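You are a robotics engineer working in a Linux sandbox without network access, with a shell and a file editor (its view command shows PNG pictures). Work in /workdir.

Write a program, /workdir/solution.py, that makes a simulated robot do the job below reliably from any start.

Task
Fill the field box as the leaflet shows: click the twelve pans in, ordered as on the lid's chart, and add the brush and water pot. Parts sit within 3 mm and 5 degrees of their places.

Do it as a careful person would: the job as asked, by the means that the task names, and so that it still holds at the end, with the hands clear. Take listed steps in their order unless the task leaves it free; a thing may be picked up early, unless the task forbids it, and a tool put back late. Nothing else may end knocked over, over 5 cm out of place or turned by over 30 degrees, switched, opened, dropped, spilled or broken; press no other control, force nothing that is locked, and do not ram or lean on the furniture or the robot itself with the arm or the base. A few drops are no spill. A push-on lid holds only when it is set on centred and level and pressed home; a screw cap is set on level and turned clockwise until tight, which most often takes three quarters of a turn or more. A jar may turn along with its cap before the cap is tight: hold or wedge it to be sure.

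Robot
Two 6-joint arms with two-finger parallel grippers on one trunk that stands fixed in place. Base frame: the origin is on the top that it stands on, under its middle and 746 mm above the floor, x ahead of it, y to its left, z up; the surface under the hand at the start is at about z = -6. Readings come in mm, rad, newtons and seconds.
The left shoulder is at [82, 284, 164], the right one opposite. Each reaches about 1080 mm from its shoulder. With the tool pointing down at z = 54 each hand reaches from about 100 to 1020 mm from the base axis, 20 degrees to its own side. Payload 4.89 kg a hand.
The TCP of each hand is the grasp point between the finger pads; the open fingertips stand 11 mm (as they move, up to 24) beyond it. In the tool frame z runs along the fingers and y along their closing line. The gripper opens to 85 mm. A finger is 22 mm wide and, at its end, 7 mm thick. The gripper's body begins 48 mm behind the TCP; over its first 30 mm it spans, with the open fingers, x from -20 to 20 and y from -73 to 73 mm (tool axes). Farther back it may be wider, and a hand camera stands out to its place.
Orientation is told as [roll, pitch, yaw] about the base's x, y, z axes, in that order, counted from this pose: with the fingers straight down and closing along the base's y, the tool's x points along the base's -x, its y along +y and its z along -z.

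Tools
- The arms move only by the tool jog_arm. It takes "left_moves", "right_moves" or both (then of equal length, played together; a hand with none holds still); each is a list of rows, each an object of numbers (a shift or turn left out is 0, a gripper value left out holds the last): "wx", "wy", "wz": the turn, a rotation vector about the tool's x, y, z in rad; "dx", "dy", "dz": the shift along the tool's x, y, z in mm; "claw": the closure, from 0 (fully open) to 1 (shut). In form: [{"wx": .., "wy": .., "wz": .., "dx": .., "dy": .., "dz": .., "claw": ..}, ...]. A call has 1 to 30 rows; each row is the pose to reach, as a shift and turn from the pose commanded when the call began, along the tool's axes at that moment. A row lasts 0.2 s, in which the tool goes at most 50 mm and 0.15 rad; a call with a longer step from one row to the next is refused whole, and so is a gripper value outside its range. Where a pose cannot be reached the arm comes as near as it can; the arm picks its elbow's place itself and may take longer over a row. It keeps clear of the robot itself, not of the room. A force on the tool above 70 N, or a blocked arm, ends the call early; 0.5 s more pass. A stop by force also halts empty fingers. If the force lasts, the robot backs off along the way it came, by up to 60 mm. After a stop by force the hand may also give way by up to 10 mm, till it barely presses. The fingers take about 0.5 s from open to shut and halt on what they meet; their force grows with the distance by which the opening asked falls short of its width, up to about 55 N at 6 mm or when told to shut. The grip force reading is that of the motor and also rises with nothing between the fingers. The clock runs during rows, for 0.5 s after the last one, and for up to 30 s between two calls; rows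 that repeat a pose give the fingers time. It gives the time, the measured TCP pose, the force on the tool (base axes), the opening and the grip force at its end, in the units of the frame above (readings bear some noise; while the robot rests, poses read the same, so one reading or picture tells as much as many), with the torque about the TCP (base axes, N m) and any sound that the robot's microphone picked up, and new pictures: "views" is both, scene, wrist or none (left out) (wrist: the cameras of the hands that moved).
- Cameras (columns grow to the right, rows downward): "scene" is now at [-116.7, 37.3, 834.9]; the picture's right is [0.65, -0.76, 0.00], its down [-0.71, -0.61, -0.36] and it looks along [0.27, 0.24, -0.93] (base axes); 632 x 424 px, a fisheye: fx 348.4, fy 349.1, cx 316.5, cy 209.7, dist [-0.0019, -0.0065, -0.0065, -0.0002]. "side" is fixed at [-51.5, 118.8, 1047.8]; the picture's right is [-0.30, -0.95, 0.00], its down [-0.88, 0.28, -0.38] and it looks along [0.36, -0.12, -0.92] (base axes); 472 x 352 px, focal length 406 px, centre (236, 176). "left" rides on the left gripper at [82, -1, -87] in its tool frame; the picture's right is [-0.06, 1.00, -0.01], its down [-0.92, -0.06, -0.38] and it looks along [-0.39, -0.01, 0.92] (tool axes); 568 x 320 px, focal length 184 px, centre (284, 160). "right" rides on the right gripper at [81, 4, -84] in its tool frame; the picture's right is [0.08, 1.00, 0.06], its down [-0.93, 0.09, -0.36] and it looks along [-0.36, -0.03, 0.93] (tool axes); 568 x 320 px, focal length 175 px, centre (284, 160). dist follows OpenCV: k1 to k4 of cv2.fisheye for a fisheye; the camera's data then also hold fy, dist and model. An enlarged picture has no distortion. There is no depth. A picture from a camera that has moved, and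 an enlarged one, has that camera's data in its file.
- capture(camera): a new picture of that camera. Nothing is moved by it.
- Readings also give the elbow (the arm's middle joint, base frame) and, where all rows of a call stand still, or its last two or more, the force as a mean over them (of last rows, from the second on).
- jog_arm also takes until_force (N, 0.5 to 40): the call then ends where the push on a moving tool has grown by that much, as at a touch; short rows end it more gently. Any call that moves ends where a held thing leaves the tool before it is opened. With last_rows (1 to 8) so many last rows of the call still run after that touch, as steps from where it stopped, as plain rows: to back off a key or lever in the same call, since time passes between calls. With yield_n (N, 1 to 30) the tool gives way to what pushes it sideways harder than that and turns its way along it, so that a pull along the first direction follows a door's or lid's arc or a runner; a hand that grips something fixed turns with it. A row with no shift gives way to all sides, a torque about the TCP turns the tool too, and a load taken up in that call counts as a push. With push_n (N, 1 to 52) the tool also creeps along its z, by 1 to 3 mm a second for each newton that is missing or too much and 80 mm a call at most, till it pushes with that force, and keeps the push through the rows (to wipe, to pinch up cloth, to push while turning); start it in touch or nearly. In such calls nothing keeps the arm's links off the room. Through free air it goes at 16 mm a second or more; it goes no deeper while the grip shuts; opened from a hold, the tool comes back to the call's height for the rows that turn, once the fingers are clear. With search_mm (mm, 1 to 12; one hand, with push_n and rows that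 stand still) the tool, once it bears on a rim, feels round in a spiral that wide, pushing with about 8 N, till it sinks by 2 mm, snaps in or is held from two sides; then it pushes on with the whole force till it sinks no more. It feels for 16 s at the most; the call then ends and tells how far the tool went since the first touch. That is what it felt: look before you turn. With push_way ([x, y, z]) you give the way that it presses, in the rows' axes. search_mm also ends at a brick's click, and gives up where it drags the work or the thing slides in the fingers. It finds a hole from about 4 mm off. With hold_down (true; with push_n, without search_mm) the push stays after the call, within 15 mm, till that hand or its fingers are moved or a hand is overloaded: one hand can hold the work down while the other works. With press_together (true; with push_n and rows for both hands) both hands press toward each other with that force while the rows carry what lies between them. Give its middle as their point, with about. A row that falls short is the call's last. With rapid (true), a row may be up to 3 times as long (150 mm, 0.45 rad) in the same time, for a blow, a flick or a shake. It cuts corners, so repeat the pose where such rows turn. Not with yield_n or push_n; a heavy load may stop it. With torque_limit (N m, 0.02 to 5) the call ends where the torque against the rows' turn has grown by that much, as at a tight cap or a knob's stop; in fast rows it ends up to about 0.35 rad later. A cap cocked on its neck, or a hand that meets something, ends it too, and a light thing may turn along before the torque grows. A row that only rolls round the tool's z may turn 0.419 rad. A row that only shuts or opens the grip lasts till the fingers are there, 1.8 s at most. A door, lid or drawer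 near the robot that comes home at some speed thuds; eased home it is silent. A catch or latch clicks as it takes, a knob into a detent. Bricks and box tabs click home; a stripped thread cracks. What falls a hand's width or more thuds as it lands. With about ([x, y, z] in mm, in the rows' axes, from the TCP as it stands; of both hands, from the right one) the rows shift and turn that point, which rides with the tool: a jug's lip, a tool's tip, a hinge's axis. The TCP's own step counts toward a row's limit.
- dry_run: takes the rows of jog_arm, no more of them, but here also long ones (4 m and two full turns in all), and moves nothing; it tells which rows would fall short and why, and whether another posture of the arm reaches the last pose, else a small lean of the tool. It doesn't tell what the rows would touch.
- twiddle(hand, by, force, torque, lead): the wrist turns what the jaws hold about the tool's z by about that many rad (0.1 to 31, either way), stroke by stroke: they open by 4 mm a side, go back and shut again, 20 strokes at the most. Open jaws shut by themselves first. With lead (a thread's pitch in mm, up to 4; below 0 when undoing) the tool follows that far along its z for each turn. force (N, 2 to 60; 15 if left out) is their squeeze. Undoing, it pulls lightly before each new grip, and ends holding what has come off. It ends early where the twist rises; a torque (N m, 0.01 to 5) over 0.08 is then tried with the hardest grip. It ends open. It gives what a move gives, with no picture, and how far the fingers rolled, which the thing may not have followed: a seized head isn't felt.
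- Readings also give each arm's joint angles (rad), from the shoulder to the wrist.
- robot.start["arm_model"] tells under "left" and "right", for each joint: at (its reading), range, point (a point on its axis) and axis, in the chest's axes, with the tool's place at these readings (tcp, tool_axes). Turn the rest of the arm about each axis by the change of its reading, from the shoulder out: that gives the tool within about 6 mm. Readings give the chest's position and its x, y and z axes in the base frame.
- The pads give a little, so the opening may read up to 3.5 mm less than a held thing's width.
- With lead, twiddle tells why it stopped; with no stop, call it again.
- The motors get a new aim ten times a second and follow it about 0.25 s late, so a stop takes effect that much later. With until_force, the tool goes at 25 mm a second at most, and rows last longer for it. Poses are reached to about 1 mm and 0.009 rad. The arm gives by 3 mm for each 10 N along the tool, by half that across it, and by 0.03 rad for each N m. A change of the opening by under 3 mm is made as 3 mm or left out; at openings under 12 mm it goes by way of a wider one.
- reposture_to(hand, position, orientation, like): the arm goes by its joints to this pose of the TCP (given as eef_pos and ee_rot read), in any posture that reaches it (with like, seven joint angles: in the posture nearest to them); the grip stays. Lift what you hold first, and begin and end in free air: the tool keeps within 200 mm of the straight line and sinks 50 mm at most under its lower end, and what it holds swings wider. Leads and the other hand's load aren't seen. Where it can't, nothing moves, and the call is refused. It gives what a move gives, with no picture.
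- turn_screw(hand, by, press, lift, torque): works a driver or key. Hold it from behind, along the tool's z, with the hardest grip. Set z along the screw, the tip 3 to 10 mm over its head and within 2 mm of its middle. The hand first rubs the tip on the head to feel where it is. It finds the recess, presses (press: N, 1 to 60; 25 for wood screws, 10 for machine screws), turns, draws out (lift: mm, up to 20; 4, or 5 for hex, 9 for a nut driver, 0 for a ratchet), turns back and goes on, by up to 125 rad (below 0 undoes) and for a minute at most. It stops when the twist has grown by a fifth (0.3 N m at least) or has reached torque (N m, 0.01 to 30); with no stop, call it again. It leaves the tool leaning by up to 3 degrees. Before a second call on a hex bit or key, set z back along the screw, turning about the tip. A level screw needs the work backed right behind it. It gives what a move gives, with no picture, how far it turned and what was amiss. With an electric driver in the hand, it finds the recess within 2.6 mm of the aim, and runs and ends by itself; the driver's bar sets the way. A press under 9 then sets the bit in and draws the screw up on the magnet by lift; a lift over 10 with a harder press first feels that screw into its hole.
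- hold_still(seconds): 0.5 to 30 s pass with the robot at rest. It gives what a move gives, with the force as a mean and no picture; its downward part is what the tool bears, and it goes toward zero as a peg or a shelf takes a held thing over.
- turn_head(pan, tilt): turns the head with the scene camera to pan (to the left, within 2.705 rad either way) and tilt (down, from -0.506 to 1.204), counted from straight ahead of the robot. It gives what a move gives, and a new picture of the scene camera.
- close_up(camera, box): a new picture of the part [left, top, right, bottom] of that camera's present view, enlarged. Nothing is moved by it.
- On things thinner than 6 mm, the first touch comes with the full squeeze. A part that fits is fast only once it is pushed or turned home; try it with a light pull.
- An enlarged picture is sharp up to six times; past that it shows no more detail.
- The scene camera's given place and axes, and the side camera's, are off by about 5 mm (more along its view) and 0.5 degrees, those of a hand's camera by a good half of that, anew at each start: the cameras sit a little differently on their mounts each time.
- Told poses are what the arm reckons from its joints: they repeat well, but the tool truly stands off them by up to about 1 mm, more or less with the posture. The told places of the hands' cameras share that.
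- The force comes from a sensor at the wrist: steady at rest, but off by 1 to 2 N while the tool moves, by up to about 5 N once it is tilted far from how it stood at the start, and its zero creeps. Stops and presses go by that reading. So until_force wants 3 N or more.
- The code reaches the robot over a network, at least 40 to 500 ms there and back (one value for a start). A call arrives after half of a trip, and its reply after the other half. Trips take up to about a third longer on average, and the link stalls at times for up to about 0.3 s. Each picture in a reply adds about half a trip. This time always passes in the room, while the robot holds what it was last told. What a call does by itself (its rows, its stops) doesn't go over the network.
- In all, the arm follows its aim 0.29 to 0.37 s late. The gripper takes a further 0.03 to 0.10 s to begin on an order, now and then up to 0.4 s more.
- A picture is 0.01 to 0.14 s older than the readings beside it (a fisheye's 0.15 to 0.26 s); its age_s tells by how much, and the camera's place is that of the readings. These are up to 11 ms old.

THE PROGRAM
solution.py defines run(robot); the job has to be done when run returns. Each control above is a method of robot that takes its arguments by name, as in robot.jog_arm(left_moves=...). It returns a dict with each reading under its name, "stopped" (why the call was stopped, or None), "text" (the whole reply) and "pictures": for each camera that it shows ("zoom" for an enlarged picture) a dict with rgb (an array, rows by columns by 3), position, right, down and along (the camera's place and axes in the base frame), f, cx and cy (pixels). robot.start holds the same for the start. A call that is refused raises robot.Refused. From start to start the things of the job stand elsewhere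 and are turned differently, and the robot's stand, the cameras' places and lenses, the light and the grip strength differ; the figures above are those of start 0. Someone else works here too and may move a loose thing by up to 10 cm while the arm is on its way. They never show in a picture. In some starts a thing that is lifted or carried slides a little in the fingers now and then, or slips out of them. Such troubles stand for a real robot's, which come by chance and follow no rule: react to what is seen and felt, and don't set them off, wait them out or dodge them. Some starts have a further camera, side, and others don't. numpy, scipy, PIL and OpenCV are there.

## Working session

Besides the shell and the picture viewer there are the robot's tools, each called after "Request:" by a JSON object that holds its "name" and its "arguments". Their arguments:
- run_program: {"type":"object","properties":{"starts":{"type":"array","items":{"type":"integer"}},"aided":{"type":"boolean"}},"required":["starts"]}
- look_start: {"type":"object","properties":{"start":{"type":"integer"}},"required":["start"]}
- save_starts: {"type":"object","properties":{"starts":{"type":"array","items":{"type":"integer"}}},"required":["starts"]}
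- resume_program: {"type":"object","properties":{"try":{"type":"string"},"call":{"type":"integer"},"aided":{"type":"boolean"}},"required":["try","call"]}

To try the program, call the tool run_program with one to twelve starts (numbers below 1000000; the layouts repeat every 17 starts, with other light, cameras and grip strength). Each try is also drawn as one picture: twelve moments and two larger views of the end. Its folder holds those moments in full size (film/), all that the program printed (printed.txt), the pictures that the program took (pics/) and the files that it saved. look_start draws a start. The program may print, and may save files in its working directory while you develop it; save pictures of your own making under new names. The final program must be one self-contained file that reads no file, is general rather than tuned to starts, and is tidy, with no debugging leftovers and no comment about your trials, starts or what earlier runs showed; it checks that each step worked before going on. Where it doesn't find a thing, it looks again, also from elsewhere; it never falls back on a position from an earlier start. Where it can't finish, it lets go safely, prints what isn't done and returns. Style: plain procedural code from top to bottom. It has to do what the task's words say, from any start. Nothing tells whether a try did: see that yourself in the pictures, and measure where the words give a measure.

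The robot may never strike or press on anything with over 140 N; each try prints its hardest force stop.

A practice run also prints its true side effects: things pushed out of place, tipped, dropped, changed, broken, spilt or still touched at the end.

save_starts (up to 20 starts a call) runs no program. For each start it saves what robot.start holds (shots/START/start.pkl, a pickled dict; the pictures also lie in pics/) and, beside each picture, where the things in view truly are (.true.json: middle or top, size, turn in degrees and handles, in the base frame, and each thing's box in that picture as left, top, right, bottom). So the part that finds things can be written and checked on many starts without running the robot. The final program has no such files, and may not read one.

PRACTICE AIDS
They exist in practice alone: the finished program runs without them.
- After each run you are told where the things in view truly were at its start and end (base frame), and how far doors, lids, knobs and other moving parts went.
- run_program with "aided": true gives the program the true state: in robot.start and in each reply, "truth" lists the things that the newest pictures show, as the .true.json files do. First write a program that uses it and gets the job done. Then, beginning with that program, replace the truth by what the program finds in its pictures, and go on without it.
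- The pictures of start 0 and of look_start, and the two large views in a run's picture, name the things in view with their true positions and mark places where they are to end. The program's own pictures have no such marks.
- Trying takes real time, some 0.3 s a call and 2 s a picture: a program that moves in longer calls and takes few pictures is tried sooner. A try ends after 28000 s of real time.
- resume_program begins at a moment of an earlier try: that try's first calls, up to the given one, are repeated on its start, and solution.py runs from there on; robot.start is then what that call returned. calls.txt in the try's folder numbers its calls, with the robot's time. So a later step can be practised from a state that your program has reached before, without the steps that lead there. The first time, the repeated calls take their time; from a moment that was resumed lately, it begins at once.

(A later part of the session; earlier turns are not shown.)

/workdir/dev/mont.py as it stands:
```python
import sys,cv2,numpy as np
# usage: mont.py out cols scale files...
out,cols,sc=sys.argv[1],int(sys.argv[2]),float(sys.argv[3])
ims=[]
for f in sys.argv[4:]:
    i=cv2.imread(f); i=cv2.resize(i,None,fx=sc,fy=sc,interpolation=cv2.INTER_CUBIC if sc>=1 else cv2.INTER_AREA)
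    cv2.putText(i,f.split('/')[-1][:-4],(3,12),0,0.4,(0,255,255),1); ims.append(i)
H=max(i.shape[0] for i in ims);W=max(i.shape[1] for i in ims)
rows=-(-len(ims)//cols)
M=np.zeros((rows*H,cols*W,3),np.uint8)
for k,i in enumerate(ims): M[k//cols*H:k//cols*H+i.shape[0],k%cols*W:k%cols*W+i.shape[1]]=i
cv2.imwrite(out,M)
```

Request:
{"name": "run_program", "arguments": {"starts": [0], "aided": true}}

```text
start 0: the program ran to its end; ended at 188 s after 99 calls; force stops 0; side effects: none; picture: runs/005_start0/film.png
truly, at the start (base frame, mm): field box middle [291.0, 66.0, 4.0], turned -100.0 degrees; travel brush middle [305.0, 467.0, 0.0], turned 172.0 degrees; steel water pot middle [436.0, -62.0, 10.0], turned -48.0 degrees; primrose paint pan middle [188.0, -319.0, -1.0], turned -76.0 degrees; marigold paint pan middle [391.0, -202.0, 6.0], turned 177.0 degrees; vermilion paint pan middle [417.0, 361.0, 5.0], turned 164.0 degrees; magenta paint pan middle [323.0, 309.0, 5.0], turned 50.0 degrees; violet paint pan middle [129.0, 206.0, -1.0], turned -83.0 degrees; cobalt paint pan middle [311.0, -204.0, 6.0], turned 119.0 degrees; turquoise paint pan middle [387.0, -127.0, 6.0], turned 169.0 degrees; leaf green paint pan middle [413.0, 266.0, 5.0], turned -41.0 degrees; buff paint pan middle [134.0, 117.0, -1.0], turned -39.0 degrees; sepia paint pan middle [418.0, 480.0, -1.0], turned 144.0 degrees; slate paint pan middle [311.0, -149.0, 6.0], turned -16.0 degrees; lamp black paint pan middle [166.0, 252.0, -1.0], turned 76.0 degrees; field box leaflet middle [621.0, 74.0, 127.0], turned -102.0 degrees
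truly, at the end (base frame, mm): field box middle [291.0, 66.0, 4.0], turned -100.0 degrees; travel brush middle [305.0, 467.0, 0.0], turned 172.0 degrees; steel water pot middle [436.0, -62.0, 10.0], turned -48.0 degrees; primrose paint pan middle [188.0, -319.0, -1.0], turned -76.0 degrees; marigold paint pan middle [391.0, -202.0, 6.0], turned 177.0 degrees; vermilion paint pan middle [417.0, 361.0, 5.0], turned 164.0 degrees; magenta paint pan middle [323.0, 309.0, 5.0], turned 50.0 degrees; violet paint pan middle [129.0, 206.0, -1.0], turned -83.0 degrees; cobalt paint pan middle [311.0, -204.0, 6.0], turned 119.0 degrees; turquoise paint pan middle [387.0, -127.0, 6.0], turned 169.0 degrees; leaf green paint pan middle [413.0, 266.0, 5.0], turned -41.0 degrees; buff paint pan middle [134.0, 117.0, -1.0], turned -39.0 degrees; sepia paint pan middle [418.0, 480.0, -1.0], turned 144.0 degrees; slate paint pan middle [311.0, -149.0, 6.0], turned -16.0 degrees; lamp black paint pan middle [166.0, 252.0, -1.0], turned 76.0 degrees; water pot tray middle [316.0, -194.0, 1.0], turned -98.0 degrees
truly, parts that move: field box lid turns from 0 (shut) to 180 (open) degrees: 180 at the start, 180 to 180 on the way, 180 at the end
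orce': [0.03, -0.28, -0.05], 'right_mean force': [0.1, -0.12, 0.5]}
   {'claw': 0.4} {} [200.9, -60.2, 39.8] [0.002, 0.0, 0.002] F [0.1, -0.1, 0.0] w 51.2 0.0 t 169.1 None {'left_mean force': [0.03, -0.28, -0.07], 'right_mean force': [0.09, -0.16, 0.49]}
   {'claw': 0.5} {} [200.8, -60.2, 39.8] [0.002, 0.0, 0.002] F [0.1, -0.1, -0.3] w 42.5 0.0 t 170.7 None {'left_mean force': [0.02, -0.27, -0.08], 'right_mean force': [0.12, -0.12, 0.49]}
   {'claw': 0.6} {} [200.8, -60.2, 39.7] [0.002, 0.0, 0.002] F [0.1, -0.3, -0.1] w 34.5 0.1 t 172.3 None {'left_mean force': [0.03, -0.27, -0.1], 'right_mean force': [0.07, -0.15, 0.49]}
   {'claw': 0.7} {} [200.8, -60.2, 39.7] [0.002, 0.0, 0.002] F [0.1, -0.2, -0.1] w 25.2 0.0 t 173.8 None {'left_mean force': [0.06, -0.25, -0.11], 'right_mean force': [0.13, -0.18, 0.49]}
   {'claw': 0.8} {} [200.8, -60.2, 39.7] [0.002, 0.0, 0.002] F [0.0, -0.3, -0.2] w 17.2 0.0 t 175.5 None {'left_mean force': [0.08, -0.24, -0.1], 'right_mean force': [0.09, -0.16, 0.5]}
   {'claw': 0.85} {} [200.8, -60.2, 39.6] [0.002, 0.0, 0.002] F [0.3, -0.3, -0.1] w 12.5 0.1 t 177.1 None {'left_mean force': [0.07, -0.25, -0.1], 'right_mean force': [0.13, -0.16, 0.47]}
   {'claw': 0.9} {} [200.8, -60.3, 39.6] [0.002, 0.0, 0.002] F [0.1, -0.3, -0.3] w 8.8 0.1 t 178.5 None {'left_mean force': [0.06, -0.24, -0.09], 'right_mean force': [0.09, -0.12, 0.51]}
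   {'claw': 1} {} [201.0, -60.3, 39.5] [0.002, 0.0, 0.002] F [0.1, -0.1, -0.1] w 0.0 44.0 t 180.1 None {'left_mean force': [0.04, -0.27, -0.08], 'right_mean force': [0.09, -0.15, 0.49]}
   {'claw': 0.9} {} [201.0, -60.3, 39.5] [0.002, 0.0, 0.002] F [0.0, -0.3, 0.0] w 8.0 0.0 t 181.8 None {'left_mean force': [0.07, -0.29, -0.09], 'right_mean force': [0.08, -0.17, 0.5]}
   {'claw': 0.85} {} [200.8, -60.2, 39.9] [0.002, 0.0, 0.002] F [0.6, -0.4, -0.1] w 12.8 0.1 t 183.4 None {'left_mean force': [0.3, -0.31, -0.23], 'right_mean force': [0.08, -0.15, 0.48]}
   {'claw': 0.8} {} [200.7, -60.2, 39.8] [0.002, 0.0, 0.002] F [0.4, -0.4, -0.3] w 16.8 0.0 t 185.1 None {'left_mean force': [0.4, -0.37, -0.28], 'right_mean force': [0.06, -0.18, 0.47]}
   {'claw': 0.7} {} [200.7, -60.2, 39.8] [0.002, 0.0, 0.002] F [0.5, -0.6, -0.4] w 26.0 0.1 t 186.7 None {'left_mean force': [0.39, -0.36, -0.29], 'right_mean force': [0.09, -0.15, 0.48]}
   {'claw': 0.6} {} [200.7, -60.2, 39.7] [0.002, 0.0, 0.002] F [0.4, -0.5, -0.5] w 34.0 0.0 t 188.3 None {'left_mean force': [0.42, -0.36, -0.3], 'right_mean force': [0.09, -0.16, 0.44]}
```

```bash
cd /workdir; R=$(ls -d runs/*|tail -1); echo $R; grep -v '^zoom' $R/printed.txt | cut -c1-260 | head -75;  python3 dev/mont.py dev/a.png 3 1.1 $R/pics/*zoom.png
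```

```text
runs/005_start0
right to [ 420. -430.  280.] at [419.8, -429.6, 280.4] [0.005, -0.002, -0.002] F [0.1, -0.2, 0.5] w 85.2 0.0 t 3.0 None
left to [330. 250. 200.] at [330.0, 250.3, 199.5] [0.002, -0.004, 0.0] F [0.2, 0.2, 0.8] w 85.2 0.1 t 5.5 None
left to [330. 200. 120.] at [329.0, 199.3, 120.3] [0.0, 0.0, -2.272] F [0.3, 0.0, 0.8] w 85.2 0.0 t 10.2 None
left to [323. 309. 120.] at [323.6, 308.8, 119.7] [0.0, -0.005, -2.271] F [0.1, -0.3, 0.7] w 85.2 0.1 t 12.0 None
left to [323. 309.  60.] at [322.7, 308.7, 60.3] [-0.003, -0.004, -2.271] F [0.1, 0.0, 1.4] w 51.2 0.1 t 13.7 None
left to [330. 200. 120.] at [330.5, 200.4, 119.8] [0.003, 0.004, -0.677] F [0.1, -0.3, 0.5] w 51.2 0.1 t 20.2 None
left to [134. 117. 120.] at [133.5, 117.8, 120.6] [0.005, 0.002, -0.679] F [0.6, -0.4, 0.1] w 51.2 0.0 t 22.7 None
left to [134. 117.  60.] at [134.3, 116.7, 60.7] [0.002, -0.002, -0.679] F [0.6, 0.2, 0.4] w 51.2 0.0 t 24.4 None
left to [330. 200. 120.] at [330.1, 199.4, 118.6] [-0.003, 0.0, -0.283] F [0.1, 0.4, 0.1] w 51.2 0.1 t 29.6 None
left to [ 311. -149.  120.] at [312.1, -149.2, 119.2] [0.002, -0.002, -0.284] F [0.5, 0.4, 0.9] w 51.2 0.2 t 32.6 None
left to [ 311. -149.   60.] at [310.3, -148.9, 60.4] [0.0, -0.002, -0.284] F [0.3, 0.2, 0.8] w 51.2 0.0 t 34.2 None
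left to [330. 200. 120.] at [328.8, 199.9, 120.0] [-0.003, -0.002, -0.623] F [0.5, -0.5, 0.5] w 51.2 0.0 t 40.1 None
left to [418. 480. 120.] at [417.9, 480.8, 121.4] [-0.002, 0.0, -0.623] F [0.1, 0.2, 0.5] w 51.2 0.0 t 42.9 None
left to [418. 480.  60.] at [418.2, 479.4, 59.9] [0.0, 0.001, -0.623] F [-0.1, -0.8, 0.4] w 51.2 0.0 t 44.6 None
left to [305. 467. 100.] at [305.3, 466.5, 100.3] [0.0, 0.004, -0.14] F [0.6, 0.4, 0.3] w 51.2 0.1 t 50.1 None
left to [305. 430. 100.] at [305.1, 430.5, 101.2] [0.0, 0.002, -1.707] F [0.0, 0.4, 0.3] w 51.2 0.1 t 55.9 None
left to [380. 250. 120.] at [379.3, 248.9, 120.7] [0.0, 0.0, -0.007] F [0.0, 1.1, 0.6] w 51.2 0.0 t 62.0 None
left to [436. -62.  90.] at [435.3, -61.8, 91.4] [-0.002, 0.004, 0.002] F [0.7, 0.2, 0.3] w 85.2 0.0 t 64.8 None
left to [200. -60.  90.] at [200.1, -59.9, 89.5] [0.0, -0.004, 0.002] F [0.7, 0.0, 0.0] w 85.2 0.1 t 69.6 None
left to [200. -60.  30.] at [200.3, -59.5, 30.0] [0.005, 0.0, 0.002] F [-0.3, 0.5, 0.7] w 0.0 43.9 t 71.9 None
   {'dz': 30.0} {'until_force': 4} [200.1, -59.7, 18.6] [0.005, 0.0, 0.002] F [0.4, 0.4, 1.0] w 0.0 44.0 t 75.8 stopped in row 14 (left hand): the force on the tool changed by as much as was asked; the commanded pose now lies on the row's line, as far along as
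   {'dz': -0.5} {} [200.1, -59.7, 18.6] [0.005, 0.0, 0.002] F [0.4, 0.5, 0.9] w 0.0 44.4 t 77.5 None {'left_mean force': [0.35, 0.38, 0.65], 'right_mean force': [0.13, -0.18, 0.5]}
   {'dz': -0.5} {} [200.1, -59.8, 19.2] [0.005, 0.0, 0.002] F [0.0, 0.6, -0.1] w 0.0 44.1 t 79.4 None {'left_mean force': [0.08, 0.46, -0.07], 'right_mean force': [0.13, -0.2, 0.51]}
   {'dz': -0.5} {} [200.1, -59.8, 19.2] [0.005, 0.0, 0.002] F [0.1, 0.4, -0.1] w 0.0 44.2 t 81.2 None {'left_mean force': [0.05, 0.46, -0.14], 'right_mean force': [0.07, -0.2, 0.52]}
   {'dz': -0.5} {} [200.1, -59.6, 20.4] [0.005, 0.0, 0.002] F [-0.5, 0.1, 0.0] w 0.0 44.1 t 83.0 None {'left_mean force': [-0.55, 0.3, 0.22], 'right_mean force': [0.13, -0.23, 0.56]}
   {'dz': -0.5} {} [200.1, -59.6, 20.4] [0.005, 0.0, 0.002] F [-0.8, 0.3, 0.1] w 0.0 43.5 t 84.9 None {'left_mean force': [-0.6, 0.29, 0.22], 'right_mean force': [0.09, -0.19, 0.57]}
   {'dz': -0.5} {} [200.0, -59.8, 21.5] [0.005, 0.0, 0.002] F [-0.5, 0.2, 0.1] w 0.0 44.0 t 86.7 None {'left_mean force': [-0.28, 0.27, 0.08], 'right_mean force': [0.13, -0.21, 0.52]}
left to [200. -60.  30.] at [200.1, -59.7, 29.8] [-0.002, 0.007, -0.007] F [0.8, -0.2, 0.1] w 30.0 0.1 t 88.7 None
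   {'dz': 30.0} {'until_force': 4} [200.1, -59.8, 17.8] [0.0, 0.005, -0.007] F [0.9, 0.0, 1.4] w 30.0 0.3 t 92.6 stopped in row 14 (left hand): the force on the tool changed by as much as was asked; the commanded pose now lies on the row's line, as far along a
   {'dz': -0.5} {} [200.1, -59.8, 17.8] [-0.002, 0.007, -0.007] F [0.6, 0.3, 1.1] w 30.0 0.1 t 94.3 None {'left_mean force': [0.76, 0.02, 1.09], 'right_mean force': [0.14, -0.22, 0.55]}
   {'dz': -0.5} {} [200.3, -60.0, 19.0] [-0.002, 0.007, -0.007] F [0.6, -0.1, 0.9] w 30.0 0.1 t 96.2 None {'left_mean force': [0.6, -0.08, 0.95], 'right_mean force': [0.12, -0.2, 0.51]}
   {'dz': -0.5} {} [200.3, -60.0, 19.0] [-0.002, 0.007, -0.007] F [0.6, 0.0, 1.0] w 30.0 0.1 t 98.1 None {'left_mean force': [0.6, -0.05, 0.9], 'right_mean force': [0.12, -0.19, 0.54]}
   {'dz': -0.5} {} [200.1, -60.0, 20.1] [-0.002, 0.007, -0.007] F [0.8, 0.2, 0.7] w 30.0 0.0 t 99.9 None {'left_mean force': [0.68, 0.19, 0.85], 'right_mean force': [0.11, -0.21, 0.52]}
   {'dz': -0.5} {} [200.1, -60.0, 20.1] [-0.002, 0.007, -0.007] F [0.8, 0.3, 0.8] w 30.0 0.2 t 101.8 None {'left_mean force': [0.68, 0.23, 0.88], 'right_mean force': [0.15, -0.24, 0.57]}
   {'dz': -0.5} {} [200.1, -60.1, 20.9] [-0.002, 0.007, -0.007] F [0.5, -0.2, 0.7] w 30.0 0.0 t 103.6 None {'left_mean force': [0.45, -0.19, 0.69], 'right_mean force': [0.15, -0.26, 0.58]}
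left to [200. -60.  30.] at [199.9, -59.9, 30.1] [-0.002, -0.005, 0.002] F [0.6, -0.8, -0.4] w 42.8 0.1 t 105.7 None
   {'dz': 30.0} {'until_force': 4} [200.0, -60.2, 16.6] [-0.002, -0.005, 0.002] F [0.8, 0.7, 1.2] w 42.8 0.1 t 110.0 stopped in row 17 (left hand): the force on the tool changed by as much as was asked; the commanded pose now lies on the row's line, as far alo
   {'dz': -0.5} {} [200.0, -60.2, 16.6] [-0.002, -0.005, 0.002] F [0.6, 0.7, 1.1] w 42.8 0.0 t 111.9 None {'left_mean force': [0.83, 0.57, 1.09], 'right_mean force': [0.18, -0.24, 0.56]}
   {'dz': -0.5} {} [200.2, -60.1, 17.6] [-0.002, -0.005, 0.002] F [0.6, 0.6, 0.9] w 42.8 0.0 t 113.7 None {'left_mean force': [0.67, 0.65, 0.91], 'right_mean force': [0.11, -0.2, 0.52]}
   {'dz': -0.5} {} [200.2, -60.1, 17.6] [-0.002, -0.005, 0.002] F [0.7, 0.6, 0.8] w 42.8 0.0 t 115.5 None {'left_mean force': [0.65, 0.61, 0.89], 'right_mean force': [0.13, -0.18, 0.57]}
   {'dz': -0.5} {} [200.2, -60.4, 18.8] [-0.002, -0.005, 0.002] F [0.6, 0.7, 0.8] w 42.8 0.0 t 117.2 None {'left_mean force': [0.43, 0.55, 0.9], 'right_mean force': [0.17, -0.16, 0.53]}
   {'dz': -0.5} {} [200.2, -60.4, 18.7] [-0.002, -0.005, 0.002] F [0.5, 0.6, 0.9] w 42.8 0.1 t 119.0 None {'left_mean force': [0.43, 0.56, 0.89], 'right_mean force': [0.19, -0.16, 0.55]}
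   {'dz': -0.5} {} [200.0, -60.2, 19.5] [-0.002, -0.005, 0.002] F [0.1, 0.4, 0.7] w 42.8 0.1 t 120.9 None {'left_mean force': [0.25, 0.29, 0.58], 'right_mean force': [0.17, -0.16, 0.58]}
left to [200. -60.  30.] at [199.5, -59.5, 30.2] [0.005, 0.0, 0.002] F [-0.1, 0.4, 0.1] w 85.2 0.1 t 123.0 None
   {'dz': 30.0} {'until_force': 4} [200.1, -60.0, 5.1] [0.0, 0.0, 0.002] F [0.2, 1.0, 1.9] w 85.2 0.0 t 129.7 stopped in row 28 (left hand): the force on the tool changed by as much as was asked; the commanded pose now lies on the row's line, as far along as t
   {'dz': -0.5} {} [200.1, -60.1, 5.1] [0.002, 0.0, 0.002] F [0.1, 0.8, 1.3] w 85.2 0.1 t 131.6 None {'left_mean force': [0.18, 0.81, 1.42], 'right_mean force': [0.13, -0.14, 0.53]}
   {'dz': -0.5} {} [200.2, -60.2, 6.4] [0.002, 0.0, 0.002] F [0.5, 0.2, 0.7] w 85.2 0.1 t 133.3 None {'left_mean force': [0.24, 0.21, 0.81], 'right_mean force': [0.15, -0.11, 0.5]}
   {'dz': -0.5} {} [200.2, -60.2, 6.4] [0.002, 0.0, 0.002] F [0.2, 0.3, 0.7] w 85.2 0.0 t 135.2 None {'left_mean force': [0.23, 0.17, 0.79], 'right_mean force': [0.1, -0.08, 0.54]}
   {'dz': -0.5} {} [199.5, -59.4, 7.4] [0.002, 0.0, 0.002] F [0.3, 0.0, 0.7] w 85.2 0.1 t 137.0 None {'left_mean force': [0.36, 0.07, 0.65], 'right_mean force': [0.17, -0.12, 0.49]}
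   {'dz': -0.5} {} [199.5, -59.4, 7.3] [0.002, 0.0, 0.002] F [0.5, 0.4, 0.7] w 85.2 0.0 t 138.7 None {'left_mean force': [0.31, 0.06, 0.64], 'right_mean force': [0.18, -0.07, 0.49]}
   {'dz': -0.5} {} [199.6, -59.4, 8.4] [0.002, 0.0, 0.002] F [0.5, 0.2, 0.6] w 85.2 0.1 t 140.5 None {'left_mean force': [0.36, 0.04, 0.57], 'right_mean force': [0.14, -0.07, 0.5]}
left to [200. -60.  40.] at [200.0, -59.8, 40.2] [0.002, 0.0, 0.002] F [0.2, 0.2, -0.1] w 85.2 0.1 t 141.9 None
   {'dx': 0.2} {} [200.0, -59.9, 40.2] [0.002, 0.0, 0.002] F [0.4, 0.2, -0.2] w 85.2 0.1 t 143.5 None {}
   {'dx': 0.2} {} [200.0, -59.9, 40.2] [0.002, 0.0, 0.002] F [0.5, 0.2, -0.2] w 85.2 0.1 t 145.1 None {}
   {'dx': 0.2} {} [200.0, -59.9, 40.2] [0.002, 0.0, 0.002] F [0.4, 0.1, -0.2] w 85.2 0.0 t 146.6 None {}
   {'dx': 0.2} {} [200.0, -59.9, 40.2] [0.002, 0.0, 0.002] F [0.3, 0.2, -0.2] w 85.2 0.1 t 148.2 None {}
   {'dx': -0.2} {} [200.0, -59.9, 40.2] [0.002, 0.0, 0.002] F [0.3, 0.4, -0.1] w 85.2 0.1 t 149.8 None {}
   {'dx': -0.2} {} [200.0, -59.9, 40.2] [0.002, 0.0, 0.002] F [0.5, 0.2, -0.2] w 85.2 0.0 t 151.5 None {}
   {'dx': -0.2} {} [200.0, -59.9, 40.2] [0.002, 0.0, 0.002] F [0.3, 0.2, -0.2] w 85.2 0.2 t 153.2 None {}
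   {'dx': -0.2} {} [200.0, -59.9, 40.2] [0.002, 0.0, 0.002] F [0.4, 0.1, -0.1] w 85.2 0.1 t 154.7 None {}
   {'dx': -0.2} {} [200.5, -60.6, 40.1] [0.002, 0.0, 0.002] F [0.7, 0.1, 0.3] w 85.2 0.1 t 156.3 None {}
   {'wz': 0.004} {} [200.5, -60.6, 40.1] [0.002, 0.0, -0.007] F [0.7, -0.4, -0.1] w 85.2 0.1 t 157.9 None {}
   {'wz': 0.004} {} [200.5, -60.6, 40.1] [0.002, 0.0, -0.007] F [0.5, 0.0, -0.1] w 85.2 0.1 t 159.5 None {}
   {'wz': 0.004} {} [201.0, -60.2, 40.1] [0.002, 0.0, -0.016] F [0.2, -0.1, -0.1] w 85.2 0.1 t 161.1 None {}
   {'wz': -0.004} {} [200.9, -60.2, 40.0] [0.002, 0.0, -0.007] F [0.0, -0.2, -0.1] w 85.2 0.1 t 162.7 None {}
   {'wz': -0.004} {} [200.9, -60.2, 40.0] [0.002, 0.0, -0.007] F [0.2, -0.1, 0.0] w 85.2 0.2 t 164.3 None {}
   {'wz': -0.004} {} [200.9, -60.2, 39.9] [0.002, 0.0, 0.002] F [-0.1, -0.3, 0.1] w 85.2 0.0 t 165.9 None {}
   {'claw': 0.2} {} [200.9, -60.2, 39.9] [0.002, 0.0, 0.002] F [0.1, -0.2, 0.0] w 68.5 0.1 t 167.4 None {'left_mean force': [0.03, -0.28, -0.05], 'right_mean force': [0.1, -0.12, 0.5]}
   {'claw': 0.4} {} [200.9, -60.2, 39.8] [0.002, 0.0, 0.002] F [0.1, -0.1, 0.0] w 51.2 0.0 t 169.1 None {'left_mean force': [0.03, -0.28, -0.07], 'right_mean force': [0.09, -0.16, 0.49]}
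   {'claw': 0.5} {} [200.8, -60.2, 39.8] [0.002, 0.0, 0.002] F [0.1, -0.1, -0.3] w 42.5 0.0 t 170.7 None {'left_mean force': [0.02, -0.27, -0.08], 'right_mean force': [0.12, -0.12, 0.49]}
   {'claw': 0.6} {} [200.8, -60.2, 39.7] [0.002, 0.0, 0.002] F [0.1, -0.3, -0.1] w 34.5 0.1 t 172.3 None {'left_mean force': [0.03, -0.27, -0.1], 'right_mean force': [0.07, -0.15, 0.49]}
   {'claw': 0.7} {} [200.8, -60.2, 39.7] [0.002, 0.0, 0.002] F [0.1, -0.2, -0.1] w 25.2 0.0 t 173.8 None {'left_mean force': [0.06, -0.25, -0.11], 'right_mean force': [0.13, -0.18, 0.49]}
   {'claw': 0.8} {} [200.8, -60.2, 39.7] [0.002, 0.0, 0.002] F [0.0, -0.3, -0.2] w 17.2 0.0 t 175.5 None {'left_mean force': [0.08, -0.24, -0.1], 'right_mean force': [0.09, -0.16, 0.5]}
   {'claw': 0.85} {} [200.8, -60.2, 39.6] [0.002, 0.0, 0.002] F [0.3, -0.3, -0.1] w 12.5 0.1 t 177.1 None {'left_mean force': [0.07, -0.25, -0.1], 'right_mean force': [0.13, -0.16, 0.47]}
   {'claw': 0.9} {} [200.8, -60.3, 39.6] [0.002, 0.0, 0.002] F [0.1, -0.3, -0.3] w 8.8 0.1 t 178.5 None {'left_mean force': [0.06, -0.24, -0.09], 'right_mean force': [0.09, -0.12, 0.51]}
```

View /workdir/dev/a.png

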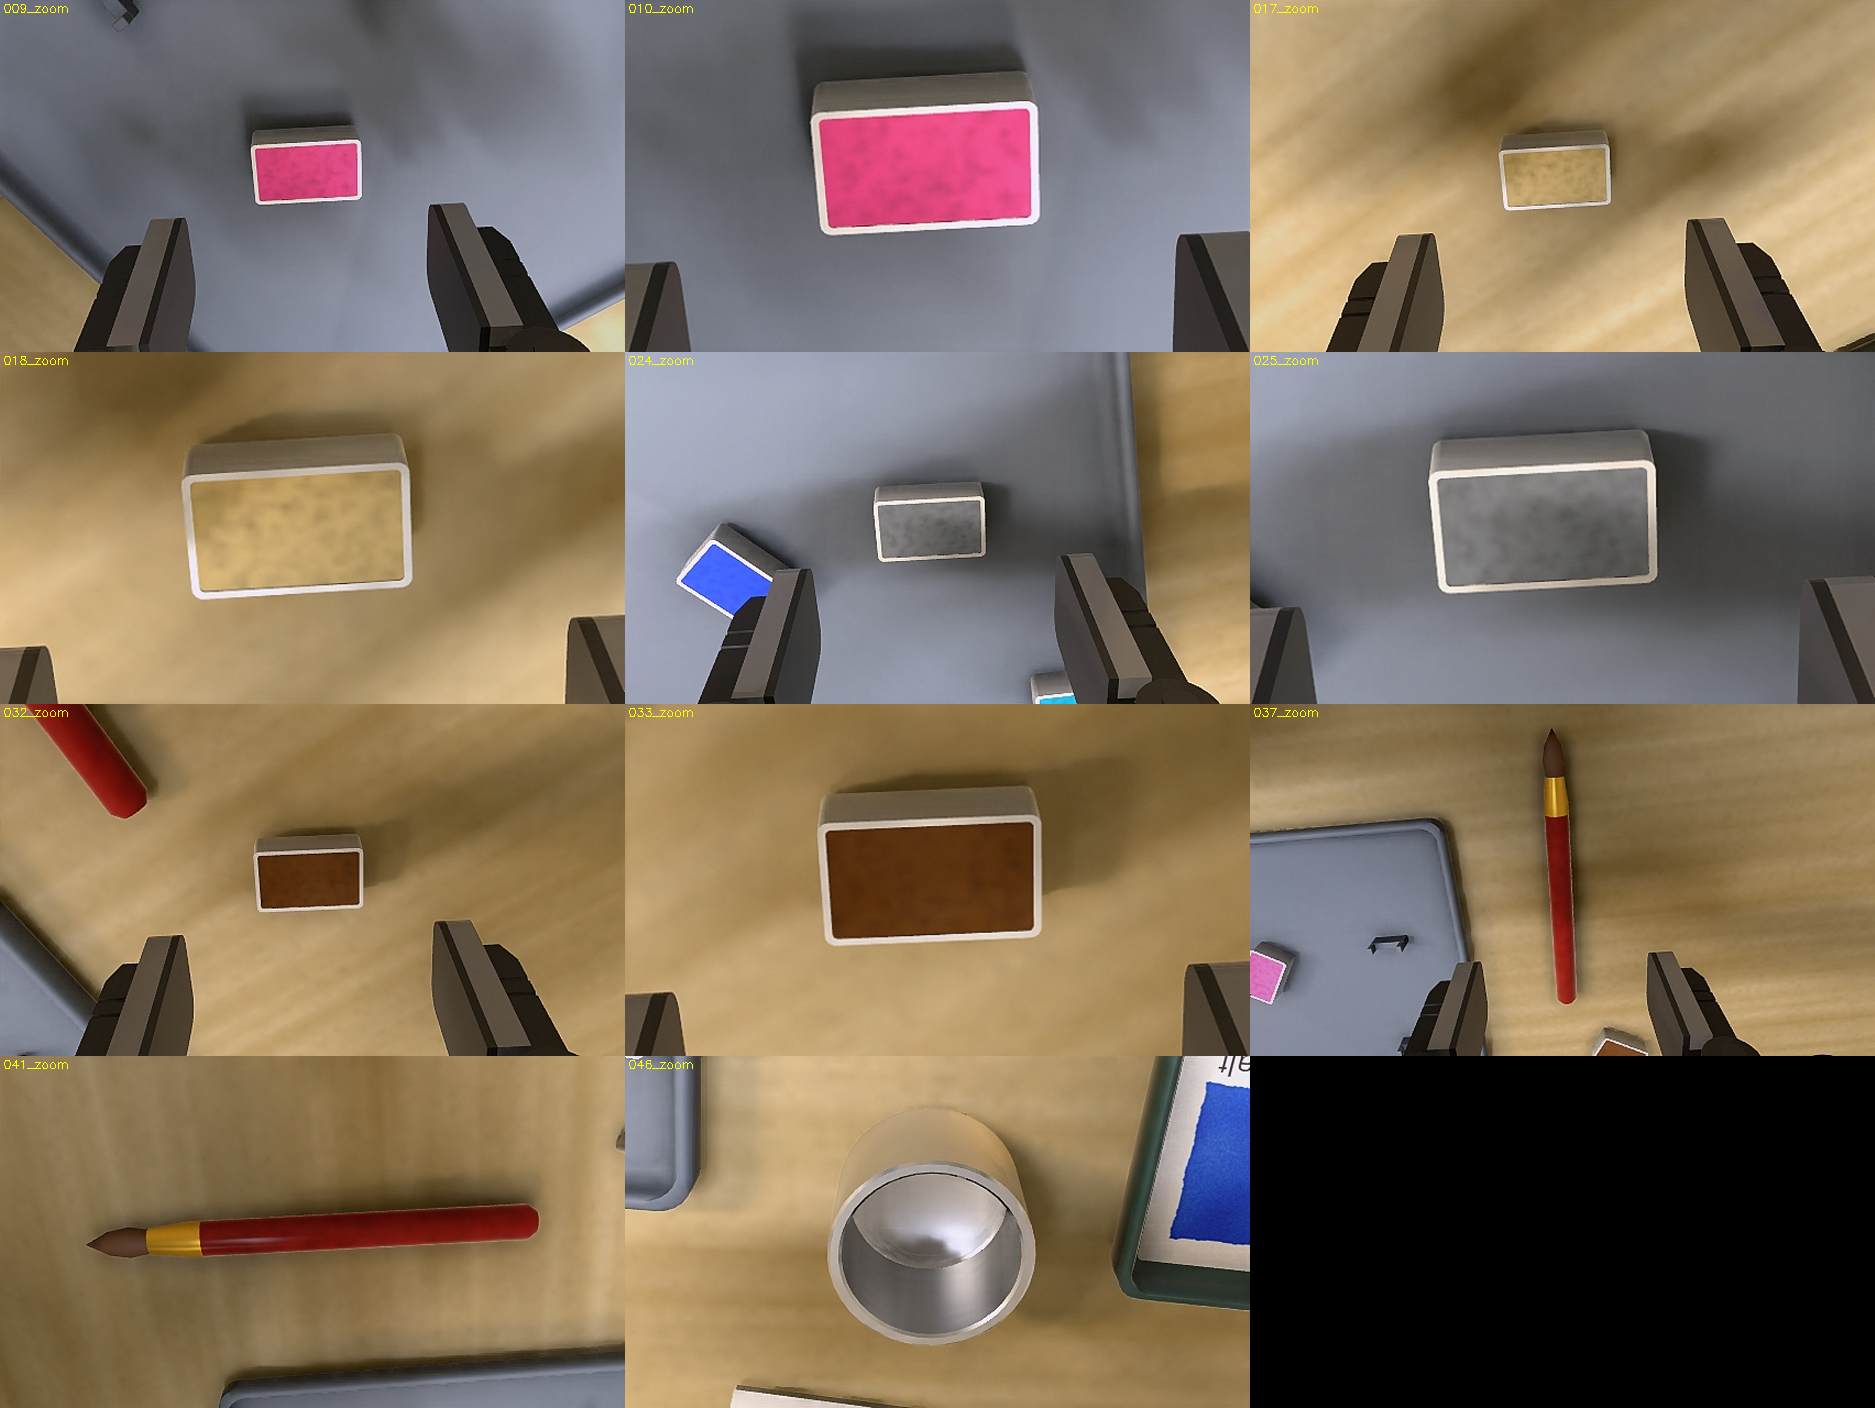

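```bash
cd /workdir && grep -m1 "stopped in row 14" runs/005_start0/printed.txt | cut -c100-; cat > dev/lib2.py <<'E'
import numpy as np, cv2, pickle
from scipy.spatial.transform import Rotation as Rot
from scipy.optimize import least_squares
R0=np.diag([-1.,1,-1])
S={'fix':{'left':np.zeros(6),'right':np.zeros(6)},'aim':{},'mount':{},'n':0}
def rz(a): return Rot.from_euler('z',a).as_matrix()
def down(yaw): return rz(yaw)@R0
def pose(h):
    r=S['r']; return np.array(r[h+'_eef_pos'],float), Rot.from_euler('xyz',r[h+'_ee_rot']).as_matrix()@R0
def tip(w): return np.sqrt(57.15**2-(w/2-5.3)**2)-32.5
def show(h,tag=''):
    r=S['r']
    print(tag,r[h+'_eef_pos'],r[h+'_ee_rot'],'F',r[h+'_wrist_force'],r[h+'_ft_torque'],'w',r[h+'_width'],r[h+'_grasp_force'],'t',r['time'],r['stopped'],{k:v for k,v in r.items() if k not in S['keys'] and 'allow' not in k and 'mean' not in k})
def go(robot,h,p=None,R=None,w=None,step=40,settle=2,quiet=False,**kw):
    p0,Ra=S['aim'][h]
    p=p0 if p is None else np.array(p,float); R=Ra if R is None else R
    d=Ra.T@(p-p0); v=Rot.from_matrix(Ra.T@R).as_rotvec()
    n=max(1,int(np.ceil(max(np.linalg.norm(d)/step,np.linalg.norm(v)/0.14))))
    rows=[]
    for i in range(1,n+1+settle):
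        row=dict(zip(('dx','dy','dz','wx','wy','wz'),map(float,np.r_[d,v]*min(i/n,1))))
        if w is not None: row['claw']=float(1-w/85)
        rows.append(row)
    r=S['r']=robot.jog_arm(**{h+'_moves':rows},**kw)
    S['aim'][h]=(p,R)
    if r['stopped'] or 'push_n' in kw: 
        q=pose(h)[0]; S['aim'][h]=(q if 'search_mm' in kw else np.r_[p[:2],q[2]],R)
    if not quiet: show(h,f'{np.round(p,1)} {kw}')
    return r
def init(robot):
    S['r']=robot.start; S['keys']=set(robot.start)
    for h in('left','right'):
        pic=robot.start['pictures'][h] if h in robot.start.get('pictures',{}) else robot.capture(camera=h)['pictures'][h]
        p,R=S['aim'][h]=pose(h)
        S['mount'][h]=(R.T@(pic['position']-p),R.T@np.array([pic['right'],pic['down'],pic['along']]).T,pic['f'])
def corr(c,d): return dict(c,o=c['o']+c['A']@d[:3],A=c['A']@Rot.from_rotvec(d[3:]).as_matrix())
def proj(c,P):
    d=(np.asarray(P,float)-c['o'])@c['A']
    return c['c']+c['f']*d[...,:2]/d[...,2:]
def rays(c,U): return np.concatenate([(U-c['c'])/c['f'],np.ones(U.shape[:-1]+(1,))],-1)@c['A'].T
def back(c,U,z):
    d=rays(c,U); return c['o']+d*((z-c['o'][2])/d[...,2])[...,None]
def zoom(robot,h,P,rad):
    p,R=pose(h); t,A,f=S['mount'][h]
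    c=dict(o=p+R@t,A=R@A,f=f,c=np.array([284,160.]))
    u=proj(c,P); r=f*rad/((np.array(P)-c['o'])@c['A'][:,2])
    box=[max(0,u[0]-r),max(0,u[1]-r),min(568,u[0]+r),min(320,u[1]+r)]
    q=robot.close_up(camera=h,box=[int(b) for b in box])['pictures']['zoom']
    c=dict(rgb=q['rgb'],o=q['position'],A=np.array([q['right'],q['down'],q['along']]).T,f=q['f'],c=np.array([q['cx'],q['cy']]))
    R=c['A']@A.T; c['tool']=(c['o']-R@t,R)
    c=corr(c,S['fix'][h])
    pickle.dump(c,open(f"z{S['n']:02d}.pkl",'wb')); S['n']+=1
    return c
def sample(img,U):
    return cv2.remap(img,(U[...,0]-.5).astype(np.float32),(U[...,1]-.5).astype(np.float32),cv2.INTER_LINEAR,borderValue=np.nan)
def rect(a,b,n=40,m=4):
    t=np.linspace(-1,1,n);P=[];N=[]
    for sg in(1,-1):
        P+=[np.c_[t*(a-m),t*0+sg*b,t*0],np.c_[t*0+sg*a,t*(b-m),t*0]];N+=[np.tile([0,sg,0],(n,1)),np.tile([sg,0,0],(n,1))]
    return np.vstack(P),np.vstack(N).astype(float)
def pedges(c,P,N,rng):
    g=cv2.GaussianBlur(c['rgb'].astype(np.float32).mean(2),(0,0),0.8)
    t=np.linspace(-rng,rng,81)
    U=proj(c,P[:,None]+t[None,:,None]*N[:,None]); v=sample(g,U)
    ok=np.isfinite(v).all(1); v=np.nan_to_num(v)
    hi=np.median(v[:,:12],1); lo=np.percentile(v,12,1); mid=(hi+lo)/2
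    k=np.argmax(v<mid[:,None],1); i=np.arange(len(P))
    f=((v[i,k-1]-mid)/(v[i,k-1]-v[i,k]+1e-9))[:,None]
    return U[i,k-1]*(1-f)+U[i,k]*f, ok&(k>0)&(lo<.45*hi)&(hi>50)
def fitbox(pics,b,free,cal=False):
    x=np.r_[b,np.zeros(6)]; P,N=rect(82,57.15); free=list(free)+(list(range(5,11)) if cal else [])
    for rng in(6,3,2):
        obs=[pedges(corr(c,x[5:]),x[:3]+x[4]*P@rz(x[3]).T,N@rz(x[3]).T,rng) for c in pics]
        def res(y):
            x[free]=y; W=x[:3]+x[4]*P@rz(x[3]).T; M=N@rz(x[3]).T
            return np.concatenate([((back(corr(c,x[5:]),U,x[2])-W)*M).sum(1)[ok] for c,(U,ok) in zip(pics,obs)]+[x[5:8]*.1,x[8:]*50])
        o=least_squares(res,x[free],loss='cauchy',f_scale=rng/10,x_scale='jac'); r=res(o.x)
    print('box',np.round(x,4),len(r),np.round(np.median(abs(r)),3))
    return x[:5],x[5:]
def fitpan(c,p,yaw,s,dims=(8.9,14.4),free=(0,1,2,3)):
    g=cv2.GaussianBlur(c['rgb'].astype(np.float32).min(2),(0,0),0.8)
    x=np.r_[p,yaw,dims].astype(float); free=list(free)
    for rng in(5,2,1.5):
        P,N=rect(x[4],x[5],16,2); W=x[:3]+s*P@rz(x[3]).T; M=N@rz(x[3]).T
        t=np.arange(-rng-1.2,rng+1.21,0.1)
        U=proj(c,W[:,None]+t[None,:,None]*M[:,None]); v=np.nan_to_num(sample(g,U))
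        ridge=v[:,12:-12]-np.maximum(v[:,:-24],v[:,24:]); k=np.argmax(cv2.blur(ridge,(9,1)),1)+12; i=np.arange(len(P))
        ok=ridge[i,k-12]>12
        d=np.gradient(v,axis=1); j=np.arange(0,12)
        a=np.maximum(d[i[:,None],k[:,None]-j],0)**3; b=np.maximum(-d[i[:,None],k[:,None]+j],0)**3
        ja=(a*j).sum(1)/(a.sum(1)+1e-9); jb=(b*j).sum(1)/(b.sum(1)+1e-9)
        Q=proj(c,W+(t[k]+0.05*(jb-ja))[:,None]*M)
        def res(y):
            x[free]=y; P,N=rect(x[4],x[5],16,2)
            return ((back(c,Q,x[2])-x[:3]-s*P@rz(x[3]).T)*(N@rz(x[3]).T)).sum(1)[ok]
        o=least_squares(res,x[free],loss='cauchy',f_scale=rng/10,x_scale='jac'); r=res(o.x)
    print('pan',np.round(x,3),ok.sum(),np.round(np.median(abs(r)),3),'rim',np.round(np.median((ja+jb).reshape(4,-1),1)*.1/s,2))
    return x[:3],x[3]
E
cat > dev/t.py <<'E'
import sys; sys.path.insert(0,'dev')
from lib2 import *
def ld(f):
    q=pickle.load(open(f,'rb')); return dict(rgb=q['rgb'],o=q['position'],A=np.array([q['right'],q['down'],q['along']]).T,f=q['f'],c=np.array([q['cx'],q['cy']]))
b,d=fitbox([ld(f'runs/004_start0/z{k:02d}.pkl') for k in (0,1,3,4,6,9,12)],[295,89,-2,np.radians(-100),0.94],[0,1,3,4],True)
for i,(P,yaw) in enumerate((([323,309,10],50-180),([134,117,4],-39),([311,-149,10],-16),([418,480,4],144-180))):
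    for k in(0,1):
        c=corr(ld(f'runs/005_start0/z{2*i+k:02d}.pkl'),d)
        fitpan(c,P,np.radians(yaw),b[4],free=(0,1,3,4,5)); fitpan(c,P,np.radians(yaw),b[4])
E
python3 dev/t.py
```

```text
 44.0 t 75.8 stopped in row 14 (left hand): the force on the tool changed by as much as was asked; the commanded pose now lies on the row's line, as far along as the tool got {'stopped in row 14 (left hand)': "the force on the tool changed by as much as was asked; the commanded pose now lies on the row's line, as far along as the tool got"}
box [ 2.956478e+02  8.937800e+01 -2.000000e+00 -1.744200e+00  9.489000e-01
  1.603000e+00 -2.063000e-01 -1.696500e+00  1.500000e-03  5.000000e-04
 -5.000000e-03] 1110 0.077
pan [323.827 309.836  10.     -2.268   8.85   14.245] 64 0.02 rim [1.17 1.15 1.13 1.12]
pan [323.329 309.24    8.688  -2.268   8.9    14.4  ] 64 0.031 rim [1.18 1.16 1.14 1.12]
pan [323.841 309.849  10.     -2.267   8.844  14.245] 64 0.008 rim [1.07 1.12 1.1  1.06]
pan [323.331 309.24    8.658  -2.267   8.9    14.4  ] 64 0.018 rim [1.08 1.12 1.11 1.06]
pan [133.311 117.27    4.     -0.671   8.869  14.259] 64 0.014 rim [1.11 1.05 1.08 1.06]
pan [133.842 116.839   2.798  -0.672   8.9    14.4  ] 64 0.026 rim [1.11 1.05 1.09 1.07]
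pan [133.314 117.24    4.     -0.671   8.867  14.248] 64 0.008 rim [1.08 1.03 1.06 1.06]
pan [133.879 116.781   2.73   -0.671   8.9    14.4  ] 64 0.034 rim [1.09 1.03 1.07 1.07]
pan [ 3.10703e+02 -1.48956e+02  1.00000e+01 -2.82000e-01  8.87800e+00
  1.42970e+01] 64 0.016 rim [1.11 1.07 1.1  1.09]
pan [ 3.11185e+02 -1.49100e+02  9.16200e+00 -2.82000e-01  8.90000e+00
  1.44000e+01] 64 0.023 rim [1.12 1.07 1.1  1.09]
pan [ 3.10692e+02 -1.48944e+02  1.00000e+01 -2.82000e-01  8.87900e+00
  1.42840e+01] 64 0.006 rim [1.12 1.07 1.07 1.07]
pan [ 3.11222e+02 -1.49101e+02  9.08100e+00 -2.82000e-01  8.90000e+00
  1.44000e+01] 64 0.027 rim [1.13 1.08 1.08 1.08]
pan [417.845 480.86    4.     -0.635   8.842  14.245] 64 0.012 rim [1.07 1.16 1.11 1.12]
pan [418.501 480.402   2.59   -0.635   8.9    14.4  ] 64 0.021 rim [1.07 1.17 1.12 1.13]
pan [417.858 480.892   4.     -0.635   8.856  14.272] 64 0.006 rim [1.09 1.08 1.08 1.07]
pan [418.361 480.538   2.918  -0.635   8.9    14.4  ] 64 0.022 rim [1.1  1.08 1.09 1.09]
```

```bash
cd /workdir && sed -i 's/rect(82,57.15)/rect(83,57.85)/; s/dims=(8.9,14.4)/dims=(8.95,14.45)/' dev/lib2.py && sed -i '1a np.set_printoptions(suppress=True,linewidth=200)' dev/lib2.py && cat dev/lib2.py > solution.py; cat >> solution.py <<'E'
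def run(robot):
    init(robot); h='left'
    T={t['name'].split()[0]:t for t in robot.start['truth']}
    go(robot,'right',[420,-430,280],quiet=True)
    go(robot,h,[330,250,200],w=0,quiet=True)
    b=np.array([295,89,-2,np.radians(-100),0.94]); pics=[]
    for dy,z in((0,80),(90,140),(180,80)):
        R=down(b[3]+np.radians(dy)); p=b[:3]-R[:,0]*70; p[2]=z
        go(robot,h,p,R,settle=3,quiet=True); pics.append(zoom(robot,h,b[:3],100))
    b,d=fitbox(pics,b,[0,1,2,3,4],True)
    W=lambda P: b[:3]+b[4]*rz(b[3])@np.array(P,float)
    go(robot,h,W([-12,0,0])+[0,0,35]); go(robot,h,W([-12,0,0])+[0,0,15],step=1,settle=0,until_force=4)
    dz=pose(h)[0][2]-tip(0)-b[2]; print('dz',dz)
    b[2]+=dz; d[:3]+=pics[0]['A'].T@[0,0,dz]; S['fix'][h]=d; print(d)
    go(robot,h,W([-12,0,0])+[0,0,80],quiet=True)
    for name,col,row,off in(('vermilion',2,1,(0,0)),('magenta',3,1,(1.2,0)),('leaf',1,-1,(0,1.5)),('buff',2,-1,(0,0)),('sepia',3,-1,(2.2,0))):
        print('=====',name)
        t=T[name]; P=np.array(t['centre'])+[0,0,5]; yaw=np.radians((t['yaw']+150)%180-150)
        go(robot,h,None,down(-0.3),quiet=True)
        go(robot,h,[P[0],P[1],70],down(yaw),w=42,settle=3,quiet=True)
        c=zoom(robot,h,P,30); P,yaw=fitpan(c,P,yaw,b[4])
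        go(robot,h,P+[0,0,30],down(yaw),quiet=True); go(robot,h,P+[0,0,tip(28)-5.5],step=3,until_force=5)
        go(robot,h,w=0); go(robot,h,[P[0],P[1],70],quiet=True)
        R=down(b[3]); p=b[:3]-R[:,0]*70; p[2]=80
        go(robot,h,p,R,settle=3,quiet=True)
        c=zoom(robot,h,b[:3],100); b,_=fitbox([c],b,[0,1,2,3])
        q,Rq=pose(h); G=q+Rq[:,2]*18.3
        c=zoom(robot,h,G,25); G,gy=fitpan(c,G,b[3],b[4]); q,Rq=c['tool']; g=Rq.T@(G-q); gyaw=gy-np.arctan2(-Rq[1,0],-Rq[0,0]); print('in hand',g,gyaw)
        R=down(b[3]-gyaw); seat=W([(col-2.5)*24+off[0],row*30.3+off[1],10.4]); p=seat-R@g
        go(robot,h,p+[0,0,20],R,quiet=True); go(robot,h,p+[0,0,6],R); zoom(robot,h,seat,35)
        go(robot,h,p+[0,0,-4],step=1,settle=0,until_force=4); zoom(robot,h,seat,35)
        for k in range(5):
            go(robot,h,S['aim'][h][0]-[0,0,2],step=1)
        c=zoom(robot,h,seat,35)
        go(robot,h,np.r_[p[:2],pose(h)[0][2]],step=2)
        go(robot,h,w=36); go(robot,h,p+[0,0,40],settle=3,quiet=True)
        c=zoom(robot,h,seat,35); Q,qy=fitpan(c,seat,b[3],b[4]); print('seated',rz(b[3]).T@(Q-b[:3])/b[4],qy-b[3])
        go(robot,h,p+[0,0,60],quiet=True)
E
cat > dev/last.sh <<'E'
ls -d /workdir/runs/*|tail -1
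E
```

```text
(no output)
```

Request:
{"name": "run_program", "arguments": {"starts": [0], "aided": true}}

```text
start 0: the program crashed; ended at 106 s after 51 calls; force stops 2, the hardest at 169 N; side effects: the hand isn't clear of field base; picture: runs/006_start0/film.png
truly, at the start (base frame, mm): field box middle [291.0, 66.0, 4.0], turned -100.0 degrees; travel brush middle [305.0, 467.0, 0.0], turned 172.0 degrees; steel water pot middle [436.0, -62.0, 10.0], turned -48.0 degrees; primrose paint pan middle [188.0, -319.0, -1.0], turned -76.0 degrees; marigold paint pan middle [391.0, -202.0, 6.0], turned 177.0 degrees; vermilion paint pan middle [417.0, 361.0, 5.0], turned 164.0 degrees; magenta paint pan middle [323.0, 309.0, 5.0], turned 50.0 degrees; violet paint pan middle [129.0, 206.0, -1.0], turned -83.0 degrees; cobalt paint pan middle [311.0, -204.0, 6.0], turned 119.0 degrees; turquoise paint pan middle [387.0, -127.0, 6.0], turned 169.0 degrees; leaf green paint pan middle [413.0, 266.0, 5.0], turned -41.0 degrees; buff paint pan middle [134.0, 117.0, -1.0], turned -39.0 degrees; sepia paint pan middle [418.0, 480.0, -1.0], turned 144.0 degrees; slate paint pan middle [311.0, -149.0, 6.0], turned -16.0 degrees; lamp black paint pan middle [166.0, 252.0, -1.0], turned 76.0 degrees; field box leaflet middle [621.0, 74.0, 127.0], turned -102.0 degrees
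truly, at the end (base frame, mm): field box middle [295.0, 74.0, 4.0], turned -101.0 degrees; travel brush middle [305.0, 467.0, 0.0], turned 172.0 degrees; steel water pot middle [436.0, -62.0, 10.0], turned -48.0 degrees; primrose paint pan middle [188.0, -319.0, -1.0], turned -76.0 degrees; marigold paint pan middle [391.0, -202.0, 6.0], turned 177.0 degrees; vermilion paint pan middle [329.0, 103.0, 5.0], turned 79.0 degrees; magenta paint pan middle [303.0, 37.0, 8.0], turned 168.0 degrees; violet paint pan middle [129.0, 206.0, -1.0], turned -83.0 degrees; cobalt paint pan middle [311.0, -204.0, 6.0], turned 119.0 degrees; turquoise paint pan middle [387.0, -127.0, 6.0], turned 169.0 degrees; leaf green paint pan middle [413.0, 266.0, 5.0], turned -41.0 degrees; buff paint pan middle [134.0, 117.0, -1.0], turned -39.0 degrees; sepia paint pan middle [418.0, 480.0, -1.0], turned 144.0 degrees; slate paint pan middle [311.0, -149.0, 6.0], turned -16.0 degrees; lamp black paint pan middle [166.0, 252.0, -1.0], turned 76.0 degrees; field box lid middle [417.0, 75.0, -2.0], turned to 180.0 degrees (shut 0.0, open 180.0)
truly, parts that move: field box lid turns from 0 (shut) to 180 (open) degrees: 180 at the start, 180 to 180 on the way, 180 at the end
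45 ] 45 0.011 rim [0.86 1.55 0.9  1.05]
seated [-18.56397128  30.56809223  27.02122301] 0.008187440510375232
===== magenta
pan [323.329 310.39   10.559  -2.273   8.95   14.45 ] 64 0.017 rim [1.12 1.16 1.14 1.13]
[323.3 310.4  29. ] {'until_force': 5} [322.9, 310.3, 30.5] [0.002, 0.0, -2.269] F [0.2, -0.1, 1.0] [0.04, 0.02, 0.0] w 42.0 0.1 t 92.7 None {}
[323.3 310.4  29. ] {} [323.0, 310.3, 30.7] [0.0, 0.0, -2.274] F [-0.7, -0.2, 3.9] [0.05, -0.01, -0.01] w 28.0 55.1 t 94.7 None {}
box [295.9638  86.9696  -1.4887  -1.741    0.9342   0.       0.       0.       0.       0.       0.    ] 119 0.049
  return _methods._mean(a, axis=axis, dtype=dtype,
  ret = ret.dtype.type(ret / rcount)
pan [282.732  96.67  169.6    -1.755   8.95   14.45 ] 0 nan rim [0. 0. 0. 0.]
in hand [ 75.57465706 -13.66098015 -88.48210426] -0.0025040962339741846
[322.6  -6.8 -74.3] {} [295.9, 6.1, 31.3] [-0.003, 0.003, -1.753] F [1.4, -1.5, 3.4] [-0.06, 0.07, -0.02] w 0.0 44.7 t 104.6 stopped in row 3 (left hand): the force on the tool passed its limit at 169 N (the readings are from after the stop); the commanded pose is now the measured one {'stops so far': '2, the hardest at 169 N', 'stopped in row 3 (left hand)': 'the force on the tool passed its limit at 169 N (the readings are from after the stop); the commanded pose is now the measured one'}
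Traceback (most recent call last):
  File "solution.py", line 130, in run
    go(robot,h,p+[0,0,-4],step=1,settle=0,until_force=4); zoom(robot,h,seat,35)
    ~~^^^^^^^^^^^^^^^^^^^^^^^^^^^^^^^^^^^^^^^^^^^^^^^^^^
  File "solution.py", line 25, in go
    r=S['r']=robot.jog_arm(**{h+'_moves':rows},**kw)
             ~~~~~~~~~~~~~^^^^^^^^^^^^^^^^^^^^^^^^^^
Refused: the rows must be a list of 1 to 30 entries
```

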